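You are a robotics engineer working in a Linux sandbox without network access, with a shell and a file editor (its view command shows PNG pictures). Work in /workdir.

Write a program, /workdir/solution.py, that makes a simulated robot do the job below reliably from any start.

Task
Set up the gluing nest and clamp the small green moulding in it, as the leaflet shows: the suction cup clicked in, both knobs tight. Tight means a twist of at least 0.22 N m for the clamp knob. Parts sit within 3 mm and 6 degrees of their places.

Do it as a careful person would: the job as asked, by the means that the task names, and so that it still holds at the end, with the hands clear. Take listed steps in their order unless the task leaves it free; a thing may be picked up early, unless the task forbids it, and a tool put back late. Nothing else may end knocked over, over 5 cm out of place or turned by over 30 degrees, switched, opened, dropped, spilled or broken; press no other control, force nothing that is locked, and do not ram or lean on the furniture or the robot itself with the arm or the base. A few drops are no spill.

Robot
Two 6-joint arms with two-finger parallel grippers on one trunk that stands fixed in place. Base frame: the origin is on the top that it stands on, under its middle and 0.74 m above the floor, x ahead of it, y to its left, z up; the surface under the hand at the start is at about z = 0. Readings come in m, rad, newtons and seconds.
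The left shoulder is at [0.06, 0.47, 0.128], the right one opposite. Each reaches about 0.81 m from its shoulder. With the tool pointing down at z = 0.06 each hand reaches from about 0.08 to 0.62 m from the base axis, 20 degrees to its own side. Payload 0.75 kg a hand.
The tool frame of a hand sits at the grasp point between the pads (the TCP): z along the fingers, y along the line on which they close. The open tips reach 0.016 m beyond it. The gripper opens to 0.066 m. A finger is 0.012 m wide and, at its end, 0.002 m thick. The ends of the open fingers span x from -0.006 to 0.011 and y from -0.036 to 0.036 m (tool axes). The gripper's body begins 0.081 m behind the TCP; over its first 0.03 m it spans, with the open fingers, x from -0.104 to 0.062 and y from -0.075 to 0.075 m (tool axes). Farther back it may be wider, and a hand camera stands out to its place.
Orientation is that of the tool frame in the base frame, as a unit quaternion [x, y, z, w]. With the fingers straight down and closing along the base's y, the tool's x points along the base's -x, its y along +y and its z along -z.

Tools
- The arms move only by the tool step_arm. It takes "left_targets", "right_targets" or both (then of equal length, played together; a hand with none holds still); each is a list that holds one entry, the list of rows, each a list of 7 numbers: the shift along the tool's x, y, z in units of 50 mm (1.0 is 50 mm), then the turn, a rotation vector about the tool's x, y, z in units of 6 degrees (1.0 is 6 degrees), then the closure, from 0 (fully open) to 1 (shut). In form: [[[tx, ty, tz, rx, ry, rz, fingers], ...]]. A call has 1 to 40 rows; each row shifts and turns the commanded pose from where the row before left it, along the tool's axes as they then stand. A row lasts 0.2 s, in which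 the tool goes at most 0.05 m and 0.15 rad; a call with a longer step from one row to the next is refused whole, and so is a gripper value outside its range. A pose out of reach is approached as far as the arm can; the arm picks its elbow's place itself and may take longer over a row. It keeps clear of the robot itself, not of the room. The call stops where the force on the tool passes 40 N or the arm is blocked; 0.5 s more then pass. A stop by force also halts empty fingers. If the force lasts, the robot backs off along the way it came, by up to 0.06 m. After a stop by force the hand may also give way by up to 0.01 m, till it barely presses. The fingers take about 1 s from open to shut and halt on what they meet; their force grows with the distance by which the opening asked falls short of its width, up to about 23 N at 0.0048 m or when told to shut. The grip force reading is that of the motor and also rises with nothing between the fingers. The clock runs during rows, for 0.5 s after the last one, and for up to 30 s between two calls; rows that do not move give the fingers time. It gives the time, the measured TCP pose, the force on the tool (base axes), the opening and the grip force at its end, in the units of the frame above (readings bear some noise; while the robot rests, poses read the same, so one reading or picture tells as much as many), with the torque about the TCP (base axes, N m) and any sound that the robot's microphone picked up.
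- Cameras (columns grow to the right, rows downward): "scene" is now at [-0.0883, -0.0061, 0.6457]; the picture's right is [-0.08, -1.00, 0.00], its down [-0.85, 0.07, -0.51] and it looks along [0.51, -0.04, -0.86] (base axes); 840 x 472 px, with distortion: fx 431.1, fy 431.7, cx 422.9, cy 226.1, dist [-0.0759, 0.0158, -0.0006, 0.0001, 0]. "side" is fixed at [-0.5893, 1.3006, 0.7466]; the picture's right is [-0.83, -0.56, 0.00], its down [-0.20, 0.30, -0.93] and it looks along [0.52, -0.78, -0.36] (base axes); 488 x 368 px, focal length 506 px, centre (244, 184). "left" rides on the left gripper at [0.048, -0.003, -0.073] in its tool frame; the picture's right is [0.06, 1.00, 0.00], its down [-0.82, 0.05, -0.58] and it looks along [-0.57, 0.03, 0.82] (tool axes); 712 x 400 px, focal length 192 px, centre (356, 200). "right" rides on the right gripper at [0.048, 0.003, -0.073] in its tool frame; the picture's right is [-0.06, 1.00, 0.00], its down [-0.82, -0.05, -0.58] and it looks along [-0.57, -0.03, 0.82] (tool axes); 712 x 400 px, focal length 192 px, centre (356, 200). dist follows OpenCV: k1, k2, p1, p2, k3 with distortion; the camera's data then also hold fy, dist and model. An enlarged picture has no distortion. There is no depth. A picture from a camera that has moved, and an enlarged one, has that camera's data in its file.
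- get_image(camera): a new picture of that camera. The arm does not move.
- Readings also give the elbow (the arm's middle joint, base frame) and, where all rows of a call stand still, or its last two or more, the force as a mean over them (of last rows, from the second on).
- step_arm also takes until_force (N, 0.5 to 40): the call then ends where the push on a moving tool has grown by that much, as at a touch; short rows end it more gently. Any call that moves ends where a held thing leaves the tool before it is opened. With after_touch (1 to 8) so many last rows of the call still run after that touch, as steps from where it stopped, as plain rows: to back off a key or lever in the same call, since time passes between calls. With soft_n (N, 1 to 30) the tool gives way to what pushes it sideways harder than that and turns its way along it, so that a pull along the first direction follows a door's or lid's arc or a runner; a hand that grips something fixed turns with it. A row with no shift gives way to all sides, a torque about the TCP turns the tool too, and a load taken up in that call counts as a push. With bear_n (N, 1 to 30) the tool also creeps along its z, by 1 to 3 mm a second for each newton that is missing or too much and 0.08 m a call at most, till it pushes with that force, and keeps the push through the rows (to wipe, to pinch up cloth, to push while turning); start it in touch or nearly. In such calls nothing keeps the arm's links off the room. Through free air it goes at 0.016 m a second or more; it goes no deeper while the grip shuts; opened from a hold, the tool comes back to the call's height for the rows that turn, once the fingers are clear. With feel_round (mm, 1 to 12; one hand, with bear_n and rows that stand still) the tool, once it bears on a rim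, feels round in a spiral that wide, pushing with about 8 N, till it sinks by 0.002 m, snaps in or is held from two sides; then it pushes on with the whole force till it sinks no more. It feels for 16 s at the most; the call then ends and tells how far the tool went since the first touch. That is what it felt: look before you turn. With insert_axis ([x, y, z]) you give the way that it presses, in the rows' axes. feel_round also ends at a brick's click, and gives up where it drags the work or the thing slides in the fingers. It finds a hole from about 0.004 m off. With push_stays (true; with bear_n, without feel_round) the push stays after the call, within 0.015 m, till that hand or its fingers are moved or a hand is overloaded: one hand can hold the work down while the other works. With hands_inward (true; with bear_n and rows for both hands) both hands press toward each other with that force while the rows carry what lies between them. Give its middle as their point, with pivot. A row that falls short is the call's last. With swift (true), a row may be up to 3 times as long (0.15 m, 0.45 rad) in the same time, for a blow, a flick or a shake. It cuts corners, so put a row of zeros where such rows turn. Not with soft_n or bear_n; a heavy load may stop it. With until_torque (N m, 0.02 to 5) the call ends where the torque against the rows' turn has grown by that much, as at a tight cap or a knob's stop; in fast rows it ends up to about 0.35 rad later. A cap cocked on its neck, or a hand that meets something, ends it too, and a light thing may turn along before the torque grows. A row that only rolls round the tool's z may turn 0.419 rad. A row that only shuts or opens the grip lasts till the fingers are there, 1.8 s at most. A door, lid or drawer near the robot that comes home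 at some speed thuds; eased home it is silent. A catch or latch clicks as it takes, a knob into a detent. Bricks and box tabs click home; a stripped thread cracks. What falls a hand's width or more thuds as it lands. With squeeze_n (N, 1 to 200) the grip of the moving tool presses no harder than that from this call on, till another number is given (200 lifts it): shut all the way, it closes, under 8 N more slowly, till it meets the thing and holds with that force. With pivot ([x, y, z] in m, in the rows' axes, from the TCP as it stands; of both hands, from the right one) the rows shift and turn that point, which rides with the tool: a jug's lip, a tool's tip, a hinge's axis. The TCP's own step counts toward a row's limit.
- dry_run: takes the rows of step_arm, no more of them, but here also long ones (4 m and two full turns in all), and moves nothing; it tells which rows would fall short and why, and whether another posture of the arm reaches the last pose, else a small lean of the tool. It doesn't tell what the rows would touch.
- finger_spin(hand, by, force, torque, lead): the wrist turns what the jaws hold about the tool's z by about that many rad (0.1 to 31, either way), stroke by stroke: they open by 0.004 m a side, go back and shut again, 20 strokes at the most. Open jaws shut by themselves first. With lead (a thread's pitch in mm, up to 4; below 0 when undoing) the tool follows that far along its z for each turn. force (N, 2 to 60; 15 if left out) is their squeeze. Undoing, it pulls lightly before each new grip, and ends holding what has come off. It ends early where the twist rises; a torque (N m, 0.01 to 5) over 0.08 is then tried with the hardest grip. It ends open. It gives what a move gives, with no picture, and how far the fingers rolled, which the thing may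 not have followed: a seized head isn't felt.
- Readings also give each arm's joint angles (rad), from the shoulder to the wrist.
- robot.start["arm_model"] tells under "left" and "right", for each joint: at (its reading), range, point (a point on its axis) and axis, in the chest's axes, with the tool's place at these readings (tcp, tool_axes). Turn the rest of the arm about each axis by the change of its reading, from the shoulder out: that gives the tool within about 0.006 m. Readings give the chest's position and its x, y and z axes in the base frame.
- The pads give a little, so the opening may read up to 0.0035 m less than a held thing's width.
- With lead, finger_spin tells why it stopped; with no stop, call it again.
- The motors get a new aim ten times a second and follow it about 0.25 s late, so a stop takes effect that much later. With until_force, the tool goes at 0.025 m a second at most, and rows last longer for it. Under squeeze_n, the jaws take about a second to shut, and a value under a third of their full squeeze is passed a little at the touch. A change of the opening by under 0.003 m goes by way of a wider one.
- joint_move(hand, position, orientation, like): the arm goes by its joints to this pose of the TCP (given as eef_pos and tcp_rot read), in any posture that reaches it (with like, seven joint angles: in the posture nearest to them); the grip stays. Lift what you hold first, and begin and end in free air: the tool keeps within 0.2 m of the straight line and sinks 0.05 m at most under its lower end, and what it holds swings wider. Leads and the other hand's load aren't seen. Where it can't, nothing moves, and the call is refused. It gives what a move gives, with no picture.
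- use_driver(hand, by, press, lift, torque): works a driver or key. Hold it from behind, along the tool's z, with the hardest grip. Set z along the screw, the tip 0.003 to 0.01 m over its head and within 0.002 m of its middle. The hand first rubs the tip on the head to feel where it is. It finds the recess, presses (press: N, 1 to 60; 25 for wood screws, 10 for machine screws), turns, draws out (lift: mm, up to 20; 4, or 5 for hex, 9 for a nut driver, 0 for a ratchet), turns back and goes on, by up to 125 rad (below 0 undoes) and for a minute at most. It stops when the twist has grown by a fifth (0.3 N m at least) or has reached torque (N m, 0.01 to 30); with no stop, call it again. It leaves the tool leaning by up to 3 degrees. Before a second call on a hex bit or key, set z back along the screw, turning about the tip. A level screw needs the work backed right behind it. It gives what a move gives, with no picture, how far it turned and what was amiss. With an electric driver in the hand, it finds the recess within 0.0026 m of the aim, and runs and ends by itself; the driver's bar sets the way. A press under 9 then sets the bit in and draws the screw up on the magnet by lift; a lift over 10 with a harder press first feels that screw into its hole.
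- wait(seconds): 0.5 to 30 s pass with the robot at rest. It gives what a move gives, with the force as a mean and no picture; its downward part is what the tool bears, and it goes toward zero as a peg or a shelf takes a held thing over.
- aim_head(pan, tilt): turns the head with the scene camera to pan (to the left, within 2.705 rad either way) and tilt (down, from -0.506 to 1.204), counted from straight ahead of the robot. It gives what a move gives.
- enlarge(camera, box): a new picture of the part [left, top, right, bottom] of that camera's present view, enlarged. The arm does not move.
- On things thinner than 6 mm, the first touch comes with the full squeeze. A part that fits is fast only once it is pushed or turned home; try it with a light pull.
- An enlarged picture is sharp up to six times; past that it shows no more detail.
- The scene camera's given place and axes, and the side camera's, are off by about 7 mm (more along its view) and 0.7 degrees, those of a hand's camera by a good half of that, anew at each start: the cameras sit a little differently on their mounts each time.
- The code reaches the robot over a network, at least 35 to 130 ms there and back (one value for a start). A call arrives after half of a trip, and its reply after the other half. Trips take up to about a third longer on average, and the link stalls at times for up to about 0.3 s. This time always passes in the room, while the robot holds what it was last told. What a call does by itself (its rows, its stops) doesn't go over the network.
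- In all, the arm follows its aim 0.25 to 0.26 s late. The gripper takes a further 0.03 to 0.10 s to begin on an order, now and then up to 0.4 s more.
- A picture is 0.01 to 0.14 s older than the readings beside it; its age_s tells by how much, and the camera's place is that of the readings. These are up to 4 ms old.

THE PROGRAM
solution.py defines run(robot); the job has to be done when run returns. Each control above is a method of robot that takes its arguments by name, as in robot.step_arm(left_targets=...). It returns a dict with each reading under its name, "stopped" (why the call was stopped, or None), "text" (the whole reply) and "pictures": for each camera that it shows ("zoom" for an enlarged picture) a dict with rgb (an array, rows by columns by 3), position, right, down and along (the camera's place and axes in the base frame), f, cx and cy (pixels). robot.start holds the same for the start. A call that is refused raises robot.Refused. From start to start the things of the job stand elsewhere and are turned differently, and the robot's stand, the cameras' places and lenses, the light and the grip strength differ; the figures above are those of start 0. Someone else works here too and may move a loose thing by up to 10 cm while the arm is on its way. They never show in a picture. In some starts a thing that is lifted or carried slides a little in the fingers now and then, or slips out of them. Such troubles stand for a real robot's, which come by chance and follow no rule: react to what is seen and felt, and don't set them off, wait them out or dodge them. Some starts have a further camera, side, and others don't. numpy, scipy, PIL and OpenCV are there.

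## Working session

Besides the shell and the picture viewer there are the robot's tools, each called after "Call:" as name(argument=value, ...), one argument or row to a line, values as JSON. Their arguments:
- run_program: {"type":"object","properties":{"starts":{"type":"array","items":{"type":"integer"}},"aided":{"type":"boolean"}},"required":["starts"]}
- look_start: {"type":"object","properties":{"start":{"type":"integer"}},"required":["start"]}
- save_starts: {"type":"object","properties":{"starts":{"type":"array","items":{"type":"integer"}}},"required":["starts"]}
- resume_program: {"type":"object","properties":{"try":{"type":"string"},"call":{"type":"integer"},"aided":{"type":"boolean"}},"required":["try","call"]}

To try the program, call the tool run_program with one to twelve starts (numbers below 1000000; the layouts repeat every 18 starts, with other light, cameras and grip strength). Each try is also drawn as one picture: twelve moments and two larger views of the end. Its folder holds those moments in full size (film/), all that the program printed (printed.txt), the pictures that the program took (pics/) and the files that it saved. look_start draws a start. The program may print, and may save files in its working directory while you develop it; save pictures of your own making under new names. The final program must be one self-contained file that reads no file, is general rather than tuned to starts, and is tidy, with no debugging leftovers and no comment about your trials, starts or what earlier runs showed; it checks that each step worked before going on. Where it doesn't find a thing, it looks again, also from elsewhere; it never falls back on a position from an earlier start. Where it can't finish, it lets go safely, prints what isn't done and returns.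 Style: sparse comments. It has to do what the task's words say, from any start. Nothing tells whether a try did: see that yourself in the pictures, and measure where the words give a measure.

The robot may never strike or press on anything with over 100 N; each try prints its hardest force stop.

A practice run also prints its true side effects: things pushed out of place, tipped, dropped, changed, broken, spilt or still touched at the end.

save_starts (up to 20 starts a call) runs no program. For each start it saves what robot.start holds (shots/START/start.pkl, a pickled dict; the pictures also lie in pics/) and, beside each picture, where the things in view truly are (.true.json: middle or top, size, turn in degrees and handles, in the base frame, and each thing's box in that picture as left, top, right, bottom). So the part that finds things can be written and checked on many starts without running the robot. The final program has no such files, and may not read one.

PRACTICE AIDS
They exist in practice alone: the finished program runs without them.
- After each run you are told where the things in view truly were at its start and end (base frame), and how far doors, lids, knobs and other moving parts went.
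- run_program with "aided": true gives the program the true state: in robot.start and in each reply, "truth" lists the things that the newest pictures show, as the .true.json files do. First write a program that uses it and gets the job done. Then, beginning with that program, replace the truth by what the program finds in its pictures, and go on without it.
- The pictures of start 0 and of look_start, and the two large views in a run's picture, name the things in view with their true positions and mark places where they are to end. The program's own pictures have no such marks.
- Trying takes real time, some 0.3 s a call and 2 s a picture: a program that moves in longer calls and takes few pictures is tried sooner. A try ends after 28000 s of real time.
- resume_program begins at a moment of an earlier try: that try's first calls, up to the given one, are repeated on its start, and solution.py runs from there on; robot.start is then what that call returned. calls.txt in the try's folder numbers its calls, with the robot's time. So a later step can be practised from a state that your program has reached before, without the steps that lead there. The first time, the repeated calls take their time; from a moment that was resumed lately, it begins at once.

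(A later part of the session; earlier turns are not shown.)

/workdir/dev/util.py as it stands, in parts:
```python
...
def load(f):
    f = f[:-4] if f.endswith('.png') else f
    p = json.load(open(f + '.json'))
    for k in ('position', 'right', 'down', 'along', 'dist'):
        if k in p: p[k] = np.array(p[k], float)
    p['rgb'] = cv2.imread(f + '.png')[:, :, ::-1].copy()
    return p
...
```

```bash
cd /workdir; cat src/g_plan.py; cat src/c_vision.py
```

```text
FOREARM_SHAPE = Shape().lathe(0, 0, [(38, -30), (38, 330)], 25).finish()
TRUNK = [(POST, np.eye(4)), (ARM_BASE, seat(60, 470, 0)), (ARM_BASE, seat(60, -470, 0))]
TAKE_RISE, GIVE_RISE = 0.05, 0.016
HARDEST, STOPOVER = 14.0, 5.0


class Room:
    """What stands where, and ways through it."""

    def __init__(self, plate, rack, holder, leaflet, table):
        self.plate, self.holder, self.table = plate, holder, table
        self.parts, self.hints, self.phantoms, self.failures = [], [], [], []
        far_edge = apply(inv(plate), table)[:, 0].max()
        self.stands = [(PLATE, plate), (RACK, rack), (HOLDER, holder)]
        self.furniture = [(LEAFLET, leaflet), (WALL, plate @ frame(p=[far_edge, 0, -PLATE_TOP]))]

    def bodies(self, without=None):
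        return self.stands + self.furniture + TRUNK + self.blockers(without)

    def lacks(self, kind):
        return len(dict(STEPS)[kind]) - sum(part.kind is kind for part in self.parts)

    def add(self, kind, T):
        """Notes a part that was seen, unless it is one too many or the place is taken."""
        inner = apply(T, kind.inner)
        taken = any((shape.distance(apply(inv(P), inner)) < 0).mean() > 0.25 for shape, P in self.bodies())
        if self.lacks(kind) and not taken:
            self.parts.append(Part(kind, T))

    def is_credible(self, kind, T):
        """Whether a doubtful find is neither sunk into something nor known to be false."""
        free = min(lowest(kind.shape, T), *(gap(kind.shape, T, *stand) for stand in self.stands[1:]))
        return free > -3 * MM and not any(old.kind is kind and kind.apart(old.pose, T)[0] < 0.01 for old in self.phantoms)

    def is_on_plate(self, part):
        return (np.abs(apply(inv(self.plate), part.centre)[:2]) < PLATE.high[:2]).all()

    def decks(self):
        """The things that a part may rest on, with the heights of their tops."""
        flat = self.stands + [part.body for part in self.parts if part.kind is MOULDING]
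        return [(shape, T, apply(T, shape.skin[0])[:, 2].max()) for shape, T in flat]

    def spots(self, view, uv, height):
        """Where the middle of a part may be that is seen at a pixel and lies so high over its support."""
        def depth(shape, T, z, p):
            return -shape.distance(apply(inv(T), [[p[0], p[1], z - MM]]))[0]

        low = view.ground(uv, height)[0]
        spots = [low] * all(depth(shape, T, z, low) < 0 or shape is not PLATE for shape, T, z in self.decks())
        for shape, T, z in self.decks():
            p = view.ground(uv, z + height)[0]
            spots += [p] * int(depth(shape, T, z, p) > -4 * MM)
        return spots or [low]

    def blockers(self, without=None):
        return [part.body for part in self.parts if part is not without]

    def clearance(self, bodies, without=None, reach=0.03):
        others = self.bodies(without)
        centres = np.array([apply(T, shape.middle) for shape, T in others])
        radii = np.array([shape.radius for shape, _ in others])
        least = reach
        for shape, T in bodies:
            for k in np.flatnonzero(norm(centres - apply(T, shape.middle), axis=1) < radii + shape.radius + least):
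                least = min(least, gap(shape, T, *others[k], max(least, 0)))
        return least

    def arm_clearance(self, arm, q, reach=0.03):
        elbow, wrist, _ = arm.links(q)
        axis = (wrist - elbow) / FOREARM
        fore = frame(rotv(np.cross(UP, axis) * angle(UP, axis) / norm(axis[:2])), elbow)
        palm = arm.true_pose(q)
        return min(self.clearance([(PALM, palm), (FOREARM_SHAPE, fore)], reach=reach), lowest(PALM, palm))

    def room_cost(self, arm, T, rise, width, part):
        """The cost of the hand's tightness on its way down to T, and how far the jaws may open there."""
        floor = min(lowest(*finger) for finger in fingers_at(T, width))
        if floor < -2.5 * MM:
            return np.inf, None
        palm = min(self.arm_clearance(arm, arm.joints_for(raised(T, h)), 0.02) for h in (0, rise))
        best = np.inf, None
        for spare, cost in ((0.016, 0), (0.009, 0.4), (0.005, 1.5)) * int(palm > 0.006):
            opening = min(width + spare, FULL_OPENING)
            fingers = fingers_at(T, opening) + fingers_at(T, width) + fingers_at(raised(T, 0.015), opening)
            free = self.clearance(fingers, part, 0.008)
            if free > -2.5 * MM:
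                own = min(0.012, *(own_clearance(arm, arm.joints_for(raised(T, h)), opening) for h in (0, rise / 2, rise)))
                cost += 2 * (1 - free / 0.008) ** 2 + 2 * (1 - palm / 0.02) ** 2 + 3 * (1 - own / 0.012) ** 2
                best = min(best, (cost + 2.5 * max(1 - free / MM, 0) + 2.5 * max(0.5 - floor / MM, 0), opening))
            if best[0] < 0.4:
                break
        return best

    def best_pose(self, arm, part, grasp, poses, rise, limit=HARDEST):
        """Of some poses of the part, the one at which a grasp works best: its cost, the pose and the jaws' opening."""
        hands = poses @ grasp.pose
        best, costs = (limit, None, None), pose_costs(arm, hands, rise)
        for T in self.failures:
            alike = np.exp(4 * ((hands[:, :3, :3] * T[:3, :3]).sum((1, 2)) - 3))
            costs += alike * (norm(hands[:, :3, 3] - T[:3, 3], axis=1) < 0.025)
        for k in np.argsort(costs):
            if costs[k] >= best[0] - 0.05:
                break
            extra, opening = self.room_cost(arm, hands[k], rise, grasp.width, part)
            if costs[k] + extra < best[0]:
                best = costs[k] + extra, poses[k], opening
        return best

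    def plan(self, arms, part, start, goal, rise, limit=HARDEST, plumb=False):
        """The best way to take the part at `start` and set it down at `goal` in one grasp."""
        kind, best = part.kind, None
        starts, goals = kind.variants(start), kind.variants(goal)
        grasps = [grasp for grasp in kind.grasps if not plumb or grasp.pose[2, 2] < -0.999]
        held = np.array([grasp.pose for grasp in grasps])[:, None]
        options = []
        for arm in arms:
            takes, gives = pose_costs(arm, starts @ held, TAKE_RISE).min(1), pose_costs(arm, goals @ held, rise).min(1)
            options += [(grasp.cost + take + give, give, arm, grasp) for grasp, take, give in zip(grasps, takes, gives)]
        for bound, give, arm, grasp in sorted(options, key=lambda option: option[0]):
            if bound >= limit - 0.05:
                break
            take, taken, opening = self.best_pose(arm, part, grasp, starts, TAKE_RISE, limit - give - grasp.cost)
            if taken is not None:
                give, given, _ = self.best_pose(arm, part, grasp, goals, rise, limit - take - grasp.cost)
                if given is not None:
                    limit = grasp.cost + take + give
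                    best = Plan(limit, arm, part, grasp, taken, opening, goal)
        return best

    def free_spots(self, arms, part):
        """Clear places on the table: one handy for each arm, and two that both reach."""
        spots = np.array(list(itertools.product(np.arange(0.06, 0.5, 0.02), np.arange(-0.4, 0.41, 0.02), [0.01])))
        room = np.min([shape.distance(apply(inv(T), spots)) for shape, T in self.bodies(part)], 0) - part.kind.shape.radius
        reach = np.array([norm(spots[:, :2] - arm.shoulder[:2], axis=1) for arm in arms])
        tight = np.where(room > 0.012, np.maximum(0.07 - room, 0), np.inf) + 0.3 * np.maximum(0.2 - norm(spots, axis=1), 0)
        shared = tight + np.maximum(reach.max(0) - 0.5, 0)
        chosen = [(tight + 0.3 * np.abs(r - 0.33)).argmin() for r in reach] + [shared.argmin()]
        chosen.append((shared + (norm(spots - spots[chosen[-1]], axis=1) < 0.1)).argmin())
        return spots[chosen] * [1, 1, 0]

    def stopovers(self, arms, part):
        """Poses in which the part can be left on the table."""
        kind = part.kind
        for spot, rest in itertools.product(self.free_spots(arms, part), kind.rests):
            for a in [0] if kind.is_round and abs(rest[2, 2]) > 0.95 else np.arange(0, 360, 30) * DEG:
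                yield frame(rot_z(a), spot) @ shifted(rest, -apply(rest, kind.centre) * [1, 1, 0])

    def next_move(self, arms, parts, goal, rise):
        """The move that best brings one of the parts to its seat: straight there, or to the table for a new grasp."""
        kind = parts[0].kind
        plans = [self.plan(arms, part, part.pose, goal, rise, plumb=kind is KNOB) for part in parts]
        best = min(filter(None, plans), key=lambda plan: plan.cost, default=None)
        limit = best.cost - STOPOVER if best else 2 * HARDEST
        for part in parts if limit > 0 else []:
            for T in self.stopovers(arms, part):
                shaky = 4 * (kind in (PIN, CUP) and T[2, 2] > 0.95)
                first = self.plan(arms, part, part.pose, T, GIVE_RISE, min(limit - shaky, HARDEST))
                second = first and self.plan(arms, part, T, goal, rise, min(limit - shaky - first.cost, HARDEST), kind is KNOB)
                if second:
                    best, limit = first, first.cost + second.cost + shaky
        for part in parts if best is None else []:
            plans = [self.plan(arms, part, part.pose, T, GIVE_RISE) for T in self.stopovers(arms, part)]
            best = best or min(filter(None, plans), key=lambda plan: plan.cost - 20 * plan.goal[2, 2], default=None)
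        return best

    def route(self, arm, goal, load=None):
        """Joint angles along a free way to the pose `goal`."""
        ends = [arm.q, arm.joints_for(goal)]
        if (ends[1] < JOINT_LOW - 0.05).any() or (ends[1] > JOINT_HIGH + 0.05).any():
            raise Trouble('out of the %s arm\'s reach' % arm.name)
        part, held = load or (None, None)

        def room_at(q):
            T, opening = arm.true_pose(q), max(arm.width, (1 - arm.closure) * FULL_OPENING)
            bodies = fingers_at(T, opening) + ([(part.kind.shape, T @ held)] if part else [])
            return min(self.clearance(bodies, part, 0.02), self.arm_clearance(arm, q, 0.02),
                       own_clearance(arm, q, opening) + 0.005, *(lowest(*b) for b in bodies))

        def detour(q, rise, draw, swing=0.0):
            T = raised(arm.true_pose(q), rise)
            out = T[:3, 3] - T[:3, 2] * HAND - arm.shoulder
            span = norm(out[:2])
            radius = min(max(span - draw, min(span, 0.22)), np.sqrt(max(0.585 ** 2 - out[2] ** 2, 0.01)))
            q = arm.joints_for(shifted(T, np.r_[out[:2], 0] * (radius / span - 1)))
            q[0] += swing
            if draw > 0.2:
                q[3:5] = 0, np.pi - q[1] - q[2]
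            return np.clip(q, JOINT_LOW, JOINT_HIGH)

        def length(a, b):
            return max(norm(arm.forward(a)[:3, 3] - arm.forward(b)[:3, 3]) / 0.035, np.abs(b - a).max() / 0.13)

        def is_free(a, b, growth):
            along = np.linspace(a, b, int(1.6 * length(a, b)) + 2)[1:]
            for q in along[np.argsort(np.arange(len(along)) % 4, kind='stable')[::-1]]:
                needed = min(0.019, *(room + growth * norm(arm.true_pose(q)[:3, 3] - p) for room, p in tight))
                if room_at(q) < needed:
                    return False
            return True

        def explore(growth):
            queue, came = [(0, 0, 0, None)], {}
            while queue and 1 not in came:
                _, cost, k, parent = heapq.heappop(queue)
                if k not in came and (parent is None or is_free(nodes[parent], nodes[k], growth)):
                    came[k] = parent
                    for j in set(range(len(nodes))) - set(came):
                        total = cost + length(nodes[k], nodes[j]) + 1
                        heapq.heappush(queue, (total + length(nodes[j], nodes[1]), total, j, k))
            return came

        tight = [(room_at(q) - 2.5 * MM, arm.true_pose(q)[:3, 3]) for q in ends]
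        stages = [*itertools.product((0.04, 0.11, 0), (0.06, 0.15, 0)), (-0.012, 0.09), (0.1, 0.25), (0.2, 0.25),
                  (0.02, 0.04, 0.2), (0.02, 0.04, -0.2)]
        nodes = ends + [detour(q, *stage) for q in ends for stage in stages if any(stage)]
        came = next((came for came in map(explore, (0.15, 0.02)) if 1 in came), None)
        if came is None:
            raise Trouble('there is no free way for the %s arm' % arm.name)
        path, k = [], 1
        while k:
            a, b = nodes[came[k]], nodes[k]
            path, k = [*np.linspace(a, b, int(length(a, b)) + 2)[1:], b] + path, came[k]
        return path


class Plan:
    def __init__(self, cost, arm, part, grasp, start, opening, goal):
        self.cost, self.arm, self.part, self.grasp = cost, arm, part, grasp
        self.start, self.opening, self.goal = start, opening, goal


def pose_costs(arm, T, rise):
    """How awkward it is for the arm to come down to each of the poses from `rise` above, the room aside."""
    down, lean = -T[..., 2, 2], np.abs(T[..., 2, 1])
    cost = np.where((down > 0.42) & (lean < 0.25), (np.arccos(down.clip(-1, 1)) / (32 * DEG)) ** 2 + 8 * lean, np.inf)
    for height in (0, rise):
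        q = arm.joints_for(frame(p=[0, 0, height]) @ T)
        spare = np.minimum(q - JOINT_LOW, JOINT_HIGH - q)
        cost = cost + np.where(spare > 0, 6 * np.maximum(0.3 - spare, 0) ** 2, np.inf).sum(-1)
        cost = cost + 0.01 * q[..., 5] ** 2 + 15 * np.maximum(0.9 - q[..., 2], 0) ** 2
    return cost


def own_clearance(arm, q, opening):
    T = arm.forward(q)
    return KEEP_OUT.distance(np.vstack([apply(P, shape.points) for shape, P in [(PALM, T)] + fingers_at(T, opening)])).min()


def lowest(shape, T):
    return (shape.points @ T[2, :3]).min() + T[2, 3]


def given_pose(picture):
    axes = np.array([picture['right'], picture['down'], picture['along']], float).T
    return frame(Rotation.from_matrix(axes).as_matrix(), picture['position'])


class View:
    """A picture without distortion, with the pose of its camera."""

    def __init__(self, picture, pose):
        self.pose, self.rgb = pose, np.asarray(picture['rgb'])
        self.f, self.centre = picture['f'], np.array([picture['cx'], picture['cy']]) - 0.5
        self.size = np.array(self.rgb.shape[1::-1])
        self.tones = cv2.GaussianBlur(np.sqrt(self.rgb.astype(np.float32) / 255), (0, 0), 0.7)
        self.levels = None

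    def blot(self, mask, shape, T, margin):
        """Clears the pixels that a shape covers."""
        for solid in shape.skin:
            Q = apply(inv(self.pose) @ T, solid)
            Q = Q[Q[:, 2] > 0.01]
            if len(Q):
                outline = cv2.convexHull(np.rint(self.project(Q)).astype(np.int32))
                cv2.fillPoly(mask, [outline], 0)
                cv2.polylines(mask, [outline], True, 0, int(2 * margin * self.f / Q[:, 2].mean()) + 1)

    def project(self, Q):
        return self.f * Q[..., :2] / np.maximum(Q[..., 2:], 1e-3) + self.centre

    def pixel(self, P):
        return self.project(apply(inv(self.pose), P))

    def ground(self, uv, z):
        ray = np.c_[(np.reshape(uv, (-1, 2)) - self.centre) / self.f, np.ones(np.size(uv) // 2)] @ self.pose[:3, :3].T
        return self.pose[:3, 3] + ray * (z - self.pose[2, 3]) / np.minimum(ray[:, 2:], -1e-3)

    def within(self, uv, border=3):
        return ((uv > border) & (uv < self.size - 1 - border)).all(-1)

    def sample(self, image, uv):
        uv = uv.astype(np.float32)
        return cv2.remap(image, uv[..., 0], uv[..., 1], cv2.INTER_LINEAR, borderMode=cv2.BORDER_REPLICATE)

    def nearest_edges(self, uv, normals, reach):
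        """Offset and strength of the best edge along each normal."""
        k = int(np.ceil(2 * reach.max())) + 3
        d = np.arange(-k, k + 1) * 0.5
        along = normals[:, ::-1] * [1, -1]
        line = uv[:, None] + d[None, :, None] * normals[:, None]
        tones = sum(self.sample(self.tones, line + o * along[:, None]) for o in (-1.5, 0, 1.5))
        g = norm(tones[:, 2:] - tones[:, :-2], axis=2) / 3
        d, a, b, c, r = d[2:-2], g[:, :-2], g[:, 1:-1], g[:, 2:], reach[:, None]
        value = np.where((b >= a) & (b > c) & (np.abs(d) <= r) & (b > 0.012), np.sqrt(b) * np.exp(-(d / r) ** 2), 0)
        i, j = np.arange(len(uv)), value.argmax(1)
        a, b, c, found = a[i, j], b[i, j], c[i, j], value[i, j] > 0
        offset = d[j] + 0.25 * (a - c) / np.minimum(a - 2 * b + c, -1e-9)
        return np.where(found, offset, 0), np.where(found, b, 0)

    def edge_level(self, level):
        """Edge strength in eight directions, at a scale of 2 ** level."""
        if self.levels is None:
            gx, gy = (cv2.Sobel(self.tones, cv2.CV_32F, a, 1 - a, scale=0.125) for a in (1, 0))
            a, b = (cv2.GaussianBlur(t.sum(2), (0, 0), 0.8) for t in (gx * gx - gy * gy, 2 * gx * gy))
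            power = np.hypot(a, b) + 1e-12
            m = np.maximum(np.sqrt(power) - 2 * np.sqrt(np.median(power[::3, ::3])), 0)
            turns = np.arange(8, dtype=np.float32) * np.float32(np.pi / 4)
            maps = [m / (m + 0.02) * np.maximum((a * np.cos(t) + b * np.sin(t)) / power, 0) ** 2 for t in turns]
            self.levels = []
            for _ in range(6):
                S = np.array([cv2.GaussianBlur(e, (0, 0), 0.8) for e in maps])
                self.levels.append(S - 0.6 * S.mean(0))
                maps = [cv2.dilate(e, np.ones((3, 3)))[::2, ::2] for e in maps]
        return self.levels[level]

    def visible(self, shape, T, blockers=()):
        """Seen edge points of a shape at the pose T: points, pixels, normals, pixel Jacobians, depths."""
        C = inv(self.pose) @ T
        eye = inv(C)[:3, 3]
        P, tangents = shape.edges(eye)
        Q = apply(C, P)
        seen = np.flatnonzero((Q[:, 2] > 0.02) & self.within(self.project(Q)))
        seen = seen[~shape.hides(P[seen], eye)]
        for other, pose in blockers:
            rel = inv(pose) @ T
            seen = seen[~other.hides(apply(rel, P[seen]), apply(rel, eye), getattr(other, 'halo', -0.15 * MM))]
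        P, Q = P[seen], Q[seen]
        uv = self.project(Q)
        t = self.project(Q + 1e-4 * tangents[seen] @ C[:3, :3].T) - uv
        t /= norm(t, axis=1)[:, None] + 1e-12
        D = np.zeros((len(P), 2, 3))
        D[:, 0, 0] = D[:, 1, 1] = 1
        D[:, :, 2] = -Q[:, :2] / Q[:, 2:]
        D = (D * (self.f / Q[:, 2])[:, None, None]) @ C[:3, :3]
        return P, uv, t[:, ::-1] * [1, -1], np.concatenate([D, np.cross(P[:, None], D)], 2), Q[:, 2]


class Camera:
    def __init__(self, robot, name):
        self.robot, self.name = robot, name

    def blockers(self):
        return []

    def look(self, centre=None, radius=None):
        """A picture of the whole view, or of what lies within `radius` of a point."""
        data, pose = self.robot.start['pictures'][self.name], self.viewpoint
        size = np.array(data['rgb'].shape[1::-1])
        middle = half = size / 2
        if centre is not None:
            Q = apply(inv(pose), centre)
            Q[2] = max(Q[2], 0.04)
            xy = Q[:2] / Q[2]
            k1, k2 = (0, 0) if data.get('dist') is None else data['dist'][:2]
            uv = data['f'] * xy * (1 + k1 * (xy @ xy) + k2 * (xy @ xy) ** 2) + [data['cx'], data['cy']]
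            half = size * np.clip(data['f'] * radius * norm(Q) / Q[2] ** 2 / size[1], 1 / 12, 1 / 2)
            middle = np.clip(uv, half, size - half)
        box = [int(round(c)) for c in (*(middle - half), *(middle + half))]
        return View(self.robot.enlarge(camera=self.name, box=box)['pictures']['zoom'], pose)


class Head(Camera):
    def __init__(self, robot):
        super().__init__(robot, 'scene')
        self.viewpoint = given_pose(robot.start['pictures']['scene'])

    def aim(self, pan, tilt):
        self.robot.aim_head(pan=pan, tilt=tilt)
        self.viewpoint = given_pose(self.robot.get_image(camera='scene')['pictures']['scene'])


class Fit:
    """A fitted pose, what the pictures alone tell of it, and the share and count of edge points found."""

    def __init__(self, pose, info, share, count):
        self.pose, self.info, self.share, self.count = pose, info, share, count

    def merit(self):
        return self.share * min(self.count / 45, 1)


def search(view, shape, T, cov, blockers=(), tries=4000):
    """Coarse-to-fine random search for the pose near T that lays the most edges on the picture's."""
    P, _, normals, J, _ = view.visible(shape, T, blockers)
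    if len(P) < 12:
        return T, 0.0
    some = RNG.permutation(len(P))[:160]
    P, normals, J = P[some].astype(np.float32), normals[some], J[some]
    bins = np.round(np.arctan2(normals[:, 1], normals[:, 0]) / (np.pi / 8)).astype(int) % 8
    W, A = np.linalg.inv(cov), np.einsum('nia,nib->ab', J, J) / len(P)
    C = inv(view.pose) @ T
    top = next((k for k in range(1, 5) if np.linalg.det(cov @ (W + A / 4.0 ** k)) < (tries / 4) ** 2), 5)
    X = RNG.standard_normal((tries, 6)) @ np.linalg.cholesky(cov).T * 1.2
    X[0] = 0
    for level in np.repeat(np.arange(top, -1, -1), 2):
        S = view.edge_level(level)
        R = (C[:3, :3] @ Rotation.from_rotvec(X[:, 3:]).as_matrix()).astype(np.float32)
        Q = P @ R.transpose(0, 2, 1) + apply(C, X[:, :3]).astype(np.float32)[:, None]
        q = np.rint(view.project(Q) / 2.0 ** level).astype(int)
        u, v = np.clip(q[..., 0], 0, S.shape[2] - 1), np.clip(q[..., 1], 0, S.shape[1] - 1)
        score = (S[bins, v, u] * ((u == q[..., 0]) & (v == q[..., 1]))).mean(1) - 0.002 * ((X @ W) * X).sum(1)
        X = X[np.argsort(-score)[:40]]
        step = np.linalg.cholesky(np.linalg.inv(W + A / (0.55 * 2.0 ** level) ** 2))
        X = np.vstack([X, np.repeat(X, 20, 0) + RNG.standard_normal((20 * len(X), 6)) @ step.T])
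    return T @ twist(X[0]), score.max()


def refine(view, shape, T, cov, prior, blockers=()):
    W, fit = np.linalg.inv(cov), Fit(T, np.zeros((6, 6)), 0.0, 0)
    for reach in (1.2, 0.8, 0.6, 0.5, 0.5):
        P, uv, normals, J, depth = view.visible(shape, T, blockers)
        if len(P) < 8:
            break
        per_mm = view.f / depth * MM
        r = reach * np.maximum(per_mm, 2.5)
        offset, strength = view.nearest_edges(uv, normals, np.maximum(r, 1.3))
        J = np.einsum('ni,nia->na', normals, J)
        w = np.minimum(strength / 0.05, 1) / (1 + (offset / (0.4 * r)) ** 2) / (0.36 + (0.15 * per_mm) ** 2)
        H = J.T @ (J * w[:, None])
        T = T @ twist(np.linalg.solve(H + W, J.T @ (w * offset) - W @ untwist(inv(prior) @ T)))
        found = (strength > 0.018) & (np.abs(offset) < np.maximum(0.8, 0.3 * per_mm))
        fit = Fit(T, H, found.mean(), found.sum())
    return fit


def locate(view, shape, T, cov, blockers=(), rounds=1):
    fits = (refine(view, shape, search(view, shape, T, cov, blockers)[0], cov, T, blockers) for _ in range(rounds))
    return max(fits, key=lambda fit: fit.share * np.sqrt(fit.count))
```

```bash
cd /workdir; cat src/e_arm.py; cat dev/stress.py dev/m1.py dev/m3.py dev/j1.py
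```

```text
# The arms. "Read" joints are the motors'; true poses come from them through the fitted errors.

UPPER_ARM, FOREARM, HAND, CRANK = 0.30585, 0.30, 0.1997, 0.1959
JOINT_LOW = np.array([-2.6, -1.7, 0.5, -1.9, 0.3, -2.95])
JOINT_HIGH = np.array([2.6, 1.15, 2.95, 1.9, 2.12, 2.95])
ERROR_SIZES = np.r_[np.array([12, 12, 5]) * MM, np.array([0.5, 0.5, 1.2]) * DEG,
                    np.array([0.6, 0.4, 0.3, 2.7, 1.5, 3.5]) * DEG, np.array([3, 3, 4]) * MM, np.full(3, 0.25 * DEG)]
ROW_UNITS = np.repeat([0.05, 6 * DEG], 3)
REVERSAL_COSTS = np.array([0.15, 1.5, 0.6, 0.15, 0.2, 0.05])


class Trouble(Exception):
    """A step went wrong; it may be tried again."""


class Arm(Camera):
    def __init__(self, robot, name):
        super().__init__(robot, name)
        self.side = 1 if name == 'left' else -1
        self.shoulder = np.array([0.06, 0.47 * self.side, 0.128])
        self.signs = np.array([-self.side, 1, 1, -self.side, 1, -self.side])
        self.errors, self.cov = np.zeros(18), np.diag(ERROR_SIZES ** 2)
        self.sightings, self.tip_fit, self.sound = [], None, None
        self.bias, self.slack = np.zeros(6), np.zeros(6)
        self.take(robot.start)
        self.command, self.closure, self.adrift = self.q.copy(), 0.0, False
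        self.lens = inv(self.forward(self.q)) @ given_pose(robot.start['pictures'][name])

    def links(self, q):
        turn = rot_z(q[0])
        elbow = self.shoulder + turn @ rot_y(q[1] + CRANK)[:, 2] * UPPER_ARM
        fore = turn @ rot_y(q[1] + q[2])
        return elbow, elbow + fore[:, 2] * FOREARM, fore @ rot_z(q[3]) @ rot_y(q[4]) @ rot_z(q[5])

    def forward(self, q):
        _, wrist, R = self.links(q)
        return frame(R, wrist + R[:, 2] * HAND)

    def inverse(self, T):
        """Joint angles for a pose or a stack of poses."""
        x, y, z = np.moveaxis(T[..., :3, 3] - T[..., :3, 2] * HAND - self.shoulder, -1, 0)
        bend = np.arccos(np.clip((x * x + y * y + z * z - UPPER_ARM ** 2 - FOREARM ** 2) / (2 * UPPER_ARM * FOREARM), -1, 1))
        waist = np.arctan2(y, x)
        lean = np.arctan2(np.hypot(x, y), z) - np.arctan2(FOREARM * np.sin(bend), UPPER_ARM + FOREARM * np.cos(bend))
        fore = Rotation.from_euler('ZY', np.c_[np.ravel(waist), np.ravel(lean + bend)]).as_matrix()
        M = fore.swapaxes(1, 2).reshape(T.shape[:-2] + (3, 3)) @ T[..., :3, :3]
        return np.stack([waist, lean - CRANK, bend + CRANK, np.arctan2(M[..., 1, 2], M[..., 0, 2]),
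                         np.arccos(np.clip(M[..., 2, 2], -1, 1)), np.arctan2(M[..., 2, 1], -M[..., 2, 0])], -1)

    def true_pose(self, q, errors=None):
        e = self.errors if errors is None else errors
        return shifted(twist(e[:6]) @ shifted(self.forward(q + e[6:12]), -self.shoulder), self.shoulder)

    def joints_for(self, T):
        e = self.errors
        return self.inverse(frame(p=self.shoulder) @ inv(twist(e[:6])) @ frame(p=-self.shoulder) @ T) - e[6:12]

    def camera_pose(self, q, errors=None):
        e = self.errors if errors is None else errors
        return self.true_pose(q, e) @ self.lens @ twist(e[12:])

    @property
    def pose(self):
        return self.true_pose(self.q)

    @property
    def viewpoint(self):
        return self.camera_pose(self.q)

    def take(self, reply):
        q = np.array(reply[self.name + '_joint angles'])[[0, 1, 3, 4, 5, 6]] * self.signs
        p = self.forward(q)[:3, 3]
        J = np.array([self.forward(q + d)[:3, 3] - p for d in np.eye(6) * 1e-5]).T / 1e-5
        self.q = q + J.T @ np.linalg.solve(J @ J.T + 0.05 * np.eye(3), np.array(reply[self.name + '_eef_pos']) - p)
        self.width = reply[self.name + '_width']
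        self.push, self.twist = reply[self.name + '_contact_force'][2], reply[self.name + '_ft_torque'][2]
        self.sound = [self.sound, *re.findall('snap|pop', str(reply.get('heard')))][-1]

    def blockers(self, pose=None):
        pose = self.pose if pose is None else pose
        return [(FINGERS[side], pose @ frame(p=[0, side * self.width / 2, 0])) for side in (1, -1)]

    # Calibration

    def camera_spread(self, T):
        """How unsure the pose T is as seen from the hand's camera."""
        eye = inv(T) @ self.viewpoint
        J = np.array([untwist(eye @ inv(self.camera_pose(self.q, self.errors + d)) @ T) for d in np.eye(18) * 1e-5]).T / 1e-5
        return J @ self.cov @ J.T

    def doubt(self, T):
        """How unsure the hand's true place would be at T."""
        q = self.joints_for(T)
        J = np.array([self.true_pose(q, self.errors + d)[:3, 3] - T[:3, 3] for d in np.eye(18) * 1e-4]).T / 1e-4
        return np.trace(J @ self.cov @ J.T)

    def learn_fingertips(self):
        view = self.look(apply(self.pose, [0, 0, 0.004]), 0.03)
        fit = locate(view, fingertip_edges(self.width), self.pose, spread(4, 0.4), rounds=2)
        say('  tips', self.name, fit.share, fit.count)  #dev
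        if fit.share > 0.6:
            self.tip_fit = inv(view.pose) @ fit.pose, weights(fit.info, 0.3, 0.3)
        return fit.share > 0.6

    def learn_plate(self, plate, blockers):
        view = self.look()
        cov = self.camera_spread(plate) + spread(0.7, 0.15)
        fit = locate(view, PLATE, plate, cov, blockers + self.blockers(), rounds=1 if len(self.sightings) > 3 else 3)
        before = self.pose  #dev
        if fit.share > 0.55 and fit.count > 100:
            self.sightings.append((self.q.copy(), inv(view.pose) @ fit.pose, weights(fit.info, 0.25, 0.06)))
            self.fit_errors(plate)
        say('  plate', self.name, fit.share, fit.count, 'moved', (self.pose[:3, 3] - before[:3, 3]) * 1e3)  #dev

    def fit_errors(self, plate):
        def misfits(e):
            rows = [W @ untwist(inv(seen) @ inv(self.camera_pose(q, e)) @ plate) for q, seen, W in self.sightings]
            if self.tip_fit:
                rows.append(self.tip_fit[1] @ untwist(inv(self.tip_fit[0]) @ inv(self.lens @ twist(e[12:]))))
            return np.array(rows)

        for k in range(3 if len(self.sightings) < 7 else 1):
            r = misfits(self.errors)
            J = np.array([(misfits(self.errors + d) - r).ravel() for d in np.eye(18) * 1e-6]).T / 1e-6
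            trust = np.repeat(1 / (1 + (r ** 2).sum(1) / 25), 6) if k or len(self.sightings) >= 7 else np.ones(r.size)
            self.cov = np.linalg.inv(J.T @ (J * trust[:, None]) + np.diag(ERROR_SIZES ** -2))
            self.errors = self.errors - self.cov @ (J.T @ (r.ravel() * trust) + self.errors / ERROR_SIZES ** 2)

    # Motion

    def play(self, rows, **options):
        """Runs rows, and tells whether a twist stopped them. After a stop the robot's aim is only roughly known."""
        for k in range(0, len(rows), 40):
            targets = [[[*map(float, row), self.closure] for row in rows[k:k + 40]]]
            reply = self.robot.step_arm(**{self.name + '_targets': targets}, **options)
            self.take(reply)
            stopped = reply['stopped'] or 'out of reach' * ('out of reach' in reply['text'])
            if 'torque grew' in stopped:
                self.command[5], self.adrift = self.q[5], True
                return True
            if stopped:
                self.slack, self.adrift = np.zeros(6), True
                self.command = self.q + self.lead(self.q, self.slack)
                raise Trouble('the %s arm was stopped (%s)' % (self.name, stopped))
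        return False

    def send(self, commands, rest=0):
        """Runs through commanded joint angles, a row each or more."""
        rows, last = [], self.forward(self.command)
        for goal in map(self.forward, commands):
            step, start = untwist(inv(last) @ goal), last
            n = int(max(norm(step[:3]) / 0.049, norm(step[3:]) / 0.148)) + 1
            for k in range(1, n + 1):
                T = between(start, goal, k / n)
                rows.append(untwist(inv(last) @ T) / ROW_UNITS)
                last = T
        self.command = np.array(commands[-1])
        self.play(rows + [np.zeros(6)] * rest)

    def press(self, depth):
        """Lowers the commanded pose just so much."""
        self.send([self.inverse(raised(self.forward(self.command), -depth))], 2)

    def jiggle(self, radius):
        T = self.forward(self.command)
        ring = [self.inverse(shifted(T, rot_z(a)[:, 0] * radius)) for a in np.arange(9) * np.pi / 4]
        self.send(ring + [self.command], 2)
        self.slack = np.zeros(6)

    def roll(self, turn, pace=0.41, rest=0, **options):
        n = int(abs(turn) / pace) + 1
        self.command[5] += turn
        return self.play([np.eye(6)[5] * turn / n / ROW_UNITS] * n + [np.zeros(6)] * rest, **options)

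    def lead(self, q, slack):
        """How far each joint's aim must lie beyond it against sag and friction, by the way it moves."""
        load = UPPER_ARM * np.sin(q[1] + CRANK) + 0.6 * FOREARM * np.sin(q[1] + q[2])
        sag = np.array([0, -3 - 60 * load, -7, 0, 1, 0])
        friction = np.array([2.2, 8.5 + 30 * max(load, 0), 7, 1.7, 3.5, 2.2])
        return self.bias + (sag + slack * friction) * 1e-3

    def run(self, path, rest=0, free=True):
        """Follows read joint angles."""
        at, slack, aim, commands, moved = self.q, self.slack, self.command, [], np.zeros(6, bool)
        for q in path:
            moves = np.abs(q - at) > 0.5e-3
            slack, before = np.where(moves, np.sign(q - at), slack), slack
            if not commands and (slack != before)[1:3].any():
                commands += [np.where(moves, at + self.lead(at, 0.9 * slack + 0.1 * before), aim)] * 2
            at, moved = np.where(moves, q, at), moved | moves
            aim = np.where(moves, at + self.lead(at, slack), aim)
            commands.append(aim)
        self.send(commands, rest)
        note('run', self.name, at=at, q=self.q, slack=slack, old=self.slack, play=self.bias, cmd=self.command, free=free, n=len(commands))  #dev
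        self.slack = slack
        if free and norm((self.forward(at) - self.forward(self.q))[:3, 3]) > 0.012:
            self.adrift = True
        elif free:
            self.bias = np.clip(self.bias + 0.6 * moved * (at - self.q), -0.03, 0.03)

    def spared(self, T, point):
        """Joint angles that bring the point nearly to T without turning joints back for a trifle."""
        q = self.joints_for(T)
        step = q - self.q
        reversing = np.flatnonzero((step * self.slack < 0) & (np.abs(step) < 0.012))
        at = T @ frame(p=point)
        J = np.array([untwist(shifted(self.true_pose(q + d) @ frame(p=point), -at[:3, 3]) @ frame(at[:3, :3].T))
                      for d in np.eye(6) * 1e-5]).T / 1e-5 / np.array([0.7 * MM] * 2 + [2 * MM] + [0.7 * DEG] * 3)[:, None]
        best = np.inf, q
        for held in itertools.chain(*(itertools.combinations(reversing, n) for n in range(len(reversing) + 1))):
            change, free = -step, ~np.isin(range(6), held)
            change[free] = np.linalg.lstsq(J[:, free], -J[:, ~free] @ change[~free], rcond=None)[0]
            cost = norm(J @ change) ** 2 + REVERSAL_COSTS @ ((step + change) * self.slack < -0.5e-3)
            if cost < best[0]:
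                best = cost, q + change
        return best[1]

    def glide(self, T, step=12 * MM, point=PINCH, rest=1, free=True):
        """Moves along a straight line."""
        start = self.pose
        d = untwist(inv(start) @ T)
        n = int(max(norm(d[:3]) / step, norm(d[3:]) / (8 * step))) + 1
        path = np.array([self.joints_for(between(start, T, k / n)) for k in range(1, n + 1)])
        if ((path < JOINT_LOW - 0.07) | (path > JOINT_HIGH + 0.07)).any():
            raise Trouble('out of the %s arm\'s reach' % self.name)
        end = self.spared(T, point)
        path += np.outer(np.arange(1, n + 1) / n, end - path[-1])
        path[:, np.abs(end - self.q) < 0.5e-3] = self.q[np.abs(end - self.q) < 0.5e-3]
        self.run(path, rest, free)

    def miss(self, T, point=PINCH):
        """Sideways and upward error of a point that rides with the tool."""
        d = apply(self.pose, point) - apply(T, point)
        return norm(d[:2]), d[2]

    def sink(self, T, point=PINCH, side=0.8 * MM):
        """Comes down to just over T in ever shorter steps, which keep the joints' friction on one side."""
        for _ in range(8):
            off, height = self.miss(T, point)
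            note('sink', off=off, height=height)  #dev
            if off < side and -2 * MM < height < 2 * MM:
                return
            side += 0.08 * MM
            if off > 6 * MM:
                aim = max(height - MM, 0)
            elif height > 2 * MM:
                aim = height * 0.3 if height > 5 * MM else 0
            else:
                aim = height - 0.7 * MM if height > -MM else 2 * MM
            self.glide(raised(T, aim), 5 * MM, point)
        off, height = self.miss(T, point)
        if off > side + MM or abs(height) > 4 * MM:
            self.adrift = True
            raise Trouble('the %s hand does not come to its place' % self.name)

    def jaws(self, opening, rest=1):
        self.closure = float(np.clip(1 - opening / FULL_OPENING, 0, 1))
        self.play([np.zeros(6)] * rest)

    def jump(self, T):
        """Goes to a pose by the robot's own joint move."""
        q = self.joints_for(T)
        read = self.forward(q)
        like = np.insert(q * self.signs, 2, 0).tolist()
        self.take(self.robot.joint_move(hand=self.name, position=read[:3, 3].tolist(), like=like,
                                        orientation=Rotation.from_matrix(read[:3, :3]).as_quat().tolist()))
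        self.command, self.slack, self.adrift = q, np.zeros(6), False


def weights(info, mm, deg):
    """The root of an information matrix, with a floor under the errors."""
    return np.linalg.cholesky(np.linalg.inv(np.linalg.inv(info + np.eye(6)) + spread(mm, deg))).T


_SR = np.random.default_rng()
_insert, _travel = Job.insert, Job.travel
_S = dict(armed=False, n=0, odds=0.3, most=5)


def _stress_insert(self, arm, goal, entry):
    _S['armed'] = 'truth' in self.robot.start and _S['n'] < _S['most'] and _SR.random() < _S['odds']
    return _insert(self, arm, goal, entry)


def _stress_travel(self, arm, T):
    if _S['armed'] and self.load and not arm.adrift:
        _S['armed'] = False
        path = self.room.route(arm, T, self.load)
        over = [k for k, q in enumerate(path[:-1]) if k > 0 and (np.abs(apply(inv(self.room.plate), arm.true_pose(q)[:3, 3])[:2]) < [0.1, 0.15]).all()]
        if over:
            k = int(_SR.choice(over)); _S['n'] += 1
            arm.run(path[:k], free=False)
            say('STRESS DROP', self.load[0].kind.name, apply(inv(self.room.plate), arm.pose[:3, 3]) * 1e3)
            arm.closure = 1 - (arm.width + 0.012) / FULL_OPENING
            arm.run(path[k:k + 2], rest=2, free=False)
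            arm.jaws(0, 5)
            raise Trouble('stress')
    return _travel(self, arm, T)


Job.insert, Job.travel = _stress_insert, _stress_travel
"""m1.py run last: replay, recording every identify() -> runs/RUN/ids.pkl and views.pkl"""
import replay as R, sys, types, pickle, numpy as np
run, last = sys.argv[1], int(sys.argv[2])
m = types.ModuleType('sol'); exec(compile(open('../runs/%s/solution.py' % run).read().replace('_SR = np.random.default_rng()', '_SR = FAKE'), 'sol', 'exec'), m.__dict__) if False else None
src = open('../runs/%s/solution.py' % run).read()
exec(compile(src, 'sol', 'exec'), m.__dict__)
m.say = m.note = m.dump = lambda *a, **k: None; m.Spy = lambda r: r
robot, views, jobs, ids = R.Replay(run, last), {}, [], []
robot.start = dict(robot.start, truth=[])
drops = {int(l.split()[1][1:]) for l in open('../runs/%s/say.txt' % run) if 'STRESS DROP' in l}
class Fake:
    def random(s): return 0 if robot.k + 1 in drops or robot.k + 2 in drops else 1
    def choice(s, over):
        import inspect
        f = inspect.currentframe().f_back.f_locals; arm, path = f['arm'], f['path']
        c = min(d for d in drops if d > robot.k); p = np.array(robot.calls[c - 1]['r'][arm.name + '_eef_pos'])
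        return min(over, key=lambda k: np.linalg.norm(arm.forward(path[k - 1])[:3, 3] - p))
m._SR = Fake()
look, init, identify = m.Camera.look, m.Job.__init__, m.identify
def job_init(j, r): init(j, r); jobs.append(j)
def spy_look(c, *a):
    v = look(c, *a); j = jobs[0]; room = j.room
    views[robot.p] = dict(cam=c.name, pose=v.pose.copy(), wide=not a, call=robot.k,
        arms=[dict(q=x.q.copy(), errors=x.errors.copy(), width=x.width, lens=x.lens, cov=x.cov.copy(), closure=x.closure) for x in j.arms],
        room=room and ([T for _, T in room.stands], room.furniture[0][1], room.table, [(p.kind.name, p.pose.copy(), p.seat is not None) for p in room.parts]),
        load=j.load and (j.load[0].kind.name, j.load[1].copy()))
    return v
def spy_identify(room, view, kind, groups, blockers, mm, part=None):
    fit = identify(room, view, kind, groups, blockers, mm, part)
    ids.append(dict(p=robot.p, call=robot.k, kind=kind.name, pose=fit.pose, share=fit.share, count=fit.count, mm=mm, part=part and room.parts.index(part)))
    return fit
m.Camera.look, m.Job.__init__, m.identify = spy_look, job_init, spy_identify
try: m.run(robot)
except R.Stop: pass
pickle.dump(views, open('../runs/%s/views.pkl' % run, 'wb')); pickle.dump(ids, open('../runs/%s/ids.pkl' % run, 'wb')); print(run, 'replayed to call', robot.k, 'picture', robot.p)
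"""recorded identify results vs truth"""
from j1 import *
RUNS = ['030_start%d' % n for n in (9, 8, 4, 2, 3, 5, 0, 11, 6) if os.path.exists('../runs/030_start%d/ids.pkl' % n)]
def truths(run):
    L = pickle.load(open('../runs/%s/log.pkl' % run, 'rb'))
    return [(e['call'], e['r']['truth']) for e in L if e['tag'] == 'call' and 'truth' in e['r']]
def cases(run):
    tr = dict(truths(run))
    for d in pickle.load(open('../runs/%s/ids.pkl' % run, 'rb')):
        kind = KINDS[d['kind']]; c = apply(d['pose'], kind.shape.middle)
        near = [(norm(np.array(t['centre']) - c), t) for k in (d['call'], d['call'] - 1) for t in tr.get(k, []) if kind.name in t['name']]
        d['err'], d['true'] = min(near, key=lambda x: x[0]) if near else (1, None)
        d['merit'] = d['share'] * min(d['count'] / 45, 1); d['run'] = run
        yield d
if __name__ == '__main__':
    C = [d for run in RUNS for d in cases(run)]
    pickle.dump(C, open('cases.pkl', 'wb'))
    for name in KINDS:
        g = [d['merit'] for d in C if d['kind'] == name and d['err'] < 0.009]; b = [d['merit'] for d in C if d['kind'] == name and d['err'] >= 0.009]
        print(name, 'true', len(g), np.percentile(g, [0, 5, 25, 50]).round(2) if g else '', 'false', len(b), np.sort(b)[::-1][:14].round(2))
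    bad = [d for d in C if d['err'] >= 0.009 and d['merit'] > 0.6]
    ims = []
    for d in bad[:24]:
        V = pickle.load(open('../runs/%s/views.pkl' % d['run'], 'rb'))[d['p']]; v = view_of(d['run'], d['p'], V['pose'])
        im = cv2.resize(draw(v, KINDS[d['kind']].shape, d['pose'], r=36), (712, 400)); cv2.putText(im, '%s p%d %s %.2f e%.0f' % (d['run'][9:], d['p'], d['kind'], d['merit'], d['err'] * 1e3), (8, 34), 0, 1.2, (255, 255, 0), 3); ims.append(im)
    sheet(ims, 4, '/tmp/s.png', w=1600); print(len(bad))
from i4 import *
def state(run, p):
    V = pickle.load(open('../runs/%s/views.pkl' % run, 'rb'))[p]
    arms = arms_of(int(run.split('start')[1]))
    for a, d in zip(arms, V['arms']): a.__dict__.update(d)
    st, leaf, table, parts = V['room']; room = Room(st[0], st[1], st[2], leaf, table)
    for n, T, seated in parts: room.parts.append(Part(KINDS[n], T)); room.parts[-1].seat = 1 if seated else None
    eye = {a.name: a for a in arms}.get(V['cam'])
    return room, arms, eye, view_of(run, p, V['pose']), V
if __name__ == '__main__':
    ims = []
    for p in (37, 150, 205):
        room, arms, eye, v, V = state('023_start18', p)
        chart = Chart(v, cells_in(room.table))
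        mask = np.ones(v.size[::-1], np.uint8)
        for shape, T in room.furniture + eye.blockers(): v.blot(mask, shape, T, 4 * MM)
        im = v.rgb.copy(); im[mask == 0] = im[mask == 0] * [1, 0.6, 0.6]
        ims.append(dots(v, room.table, im, r=60))
        ground = cells_in(room.table) & chart.seen & chart.free_of(room.furniture + eye.blockers(), 4 * MM)
        im = v.sample(v.rgb, chart.uv); im[~ground] //= 2; im[chart.tinted(PIN) & ground] = 255, 0, 255
        ims.append(cv2.resize(im[250:400, 400:667][::-1, ::-1], (712, 400), interpolation=cv2.INTER_NEAREST))
        i, j = ((v.ground(v.pixel(np.array([[0.61, 0.268, 0.02]])), 0) - CELLS[0, 0])[0, :2] / CELL).astype(int)
        print(p, v.pose[:3, 3], chart.red[i-3:i+4, j], chart.light[i-3:i+4, j], chart.blue[i-3:i+4, j], room.table)
    sheet(ims, 2, '/tmp/s.png', w=1400)
```

```bash
cd /workdir; diff -r src /tmp/src_028 && echo same; cd dev; cat i4.py show.py | head -90; OMP_NUM_THREADS=1 python3 -c "
import pickle
L = pickle.load(open('../runs/030_start9/log.pkl','rb'))
c=[e for e in L if e['tag']=='call']
print(len(c), sum('truth' in e['r'] for e in c))
t=[e for e in c if 'truth' in e['r']][3]
print(t.keys(), t['call'])
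for x in t['r']['truth']: print(x)
" | cut -c1-260
```

```text
same
from f4 import *
from show import pics
import json
def view_of(run, p, cam):
    f = pics(run)[p - 1]; d = json.load(open(f[:-4] + '.json')); d['rgb'] = cv2.imread(f)[:, :, ::-1].copy()
    return View(d, cam)
if __name__ == '__main__':
    run = '018_start11'; L = pickle.load(open('../runs/%s/log.pkl' % run, 'rb'))
    for e in L:
        if e['tag'] == 'fit' and e['pic'] in (104, 110, 119):
            v = view_of(run, e['pic'], e['cam']); T = e['prior']
            plate = frame(T[:3, :3] * 0 + np.eye(3), T[:3, 3] - [0, 0.09 * (1 if e['pic'] == 104 else -1), 0])
            for k in range(4):
                f = fit_part(v, SPACER, T, [(PLATE, plate)], 4)
                print(e['pic'], round(f.share, 2), f.count, np.round((f.pose[:3, 3] - T[:3, 3]) * 1e3, 1))
"""show.py run pic... : sheet of program pictures by their p-number; prints truth names matching -t"""
from util import *
import sys
def pics(run):
    fs = sorted((f for f in glob.glob('/workdir/runs/%s/pics/*.png' % run) if not os.path.basename(f).startswith('000_')), key=lambda f: int(os.path.basename(f).split('_')[0]))
    return fs
def truth_at(run, call, name):
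    L = pickle.load(open('/workdir/runs/%s/log.pkl' % run, 'rb')); out = None
    for e in L:
        if e['tag'] == 'call' and e['call'] <= call and 'truth' in e['r']:
            t = [t for t in e['r']['truth'] if name in t['name']]
            if t: out = e['call'], t
    return out
if __name__ == '__main__':
    ims = []
    for a in sys.argv[1:]:
        if '_' in a: fs = pics(a); continue
        im = cv2.imread(fs[int(a) - 1])[:, :, ::-1].copy(); im = cv2.resize(im, (712, int(712 * im.shape[0] / im.shape[1]))); cv2.putText(im, a, (8, 24), 0, 0.8, (255, 255, 0), 2); ims.append(im)
    sheet(ims, 2, '/tmp/s.png', w=1300)
147 147
dict_keys(['tag', 'a', 't', 'call', 'pic', 'kw', 'r']) 4
{'name': 'nest pin', 'centre': [0.615, 0.306, 0.028], 'size': [0.024, 0.024, 0.057], 'yaw': -50.0, 'tilt': 0, 'foot_top_z': [0.0, 0.057]}
{'name': 'nest pin', 'centre': [0.407, 0.231, 0.028], 'size': [0.024, 0.024, 0.057], 'yaw': 152.0, 'tilt': 0, 'foot_top_z': [0.0, 0.057]}
{'name': 'nest pin', 'centre': [0.571, 0.415, 0.01], 'size': [0.024, 0.024, 0.057], 'yaw': 93.0, 'tilt': 99, 'foot_top_z': [-0.011, 0.031]}
{'name': 'small green moulding', 'centre': [0.274, 0.341, 0.011], 'size': [0.12, 0.14, 0.021], 'yaw': 172.0, 'tilt': 0, 'foot_top_z': [0.0, 0.021]}
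{'name': 'rest block', 'centre': [0.464, 0.021, 0.016], 'size': [0.016, 0.04, 0.032], 'yaw': 32.0, 'tilt': 0, 'foot_top_z': [0.0, 0.032]}
{'name': 'brass spacer', 'centre': [0.284, -0.377, 0.018], 'size': [0.02, 0.02, 0.035], 'yaw': 132.0, 'tilt': 0, 'foot_top_z': [0.0, 0.035]}
{'name': 'clamp strap', 'centre': [0.148, -0.053, 0.006], 'size': [0.077, 0.022, 0.012], 'yaw': 60.0, 'tilt': 0, 'foot_top_z': [0.0, 0.012]}
{'name': 'clamp washer', 'centre': [0.478, -0.145, 0.027], 'size': [0.024, 0.024, 0.005], 'yaw': -90.0, 'tilt': 0, 'foot_top_z': [0.024, 0.029]}
{'name': 'rest block', 'centre': [0.355, -0.364, 0.016], 'size': [0.016, 0.04, 0.032], 'yaw': -118.0, 'tilt': 0, 'foot_top_z': [0.0, 0.032]}
{'name': 'brass spacer', 'centre': [0.286, -0.306, 0.018], 'size': [0.02, 0.02, 0.035], 'yaw': -1.0, 'tilt': 0, 'foot_top_z': [0.0, 0.035]}
{'name': 'clamp strap', 'centre': [0.159, -0.272, 0.006], 'size': [0.077, 0.022, 0.012], 'yaw': -5.0, 'tilt': 0, 'foot_top_z': [0.0, 0.012]}
{'name': 'clamp washer', 'centre': [0.478, -0.195, 0.027], 'size': [0.024, 0.024, 0.005], 'yaw': -90.0, 'tilt': 0, 'foot_top_z': [0.024, 0.029]}
{'name': 'suction cup', 'centre': [0.112, 0.111, 0.022], 'size': [0.028, 0.028, 0.043], 'yaw': -117.0, 'tilt': 0, 'foot_top_z': [0.0, 0.043]}
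{'name': 'clamp knob', 'centre': [0.388, -0.134, 0.012], 'size': [0.036, 0.036, 0.023], 'yaw': 94.0, 'tilt': 0, 'foot_top_z': [0.0, 0.023]}
{'name': 'clamp knob', 'centre': [0.509, -0.341, 0.012], 'size': [0.036, 0.036, 0.023], 'yaw': -21.0, 'tilt': 0, 'foot_top_z': [0.0, 0.023]}
```

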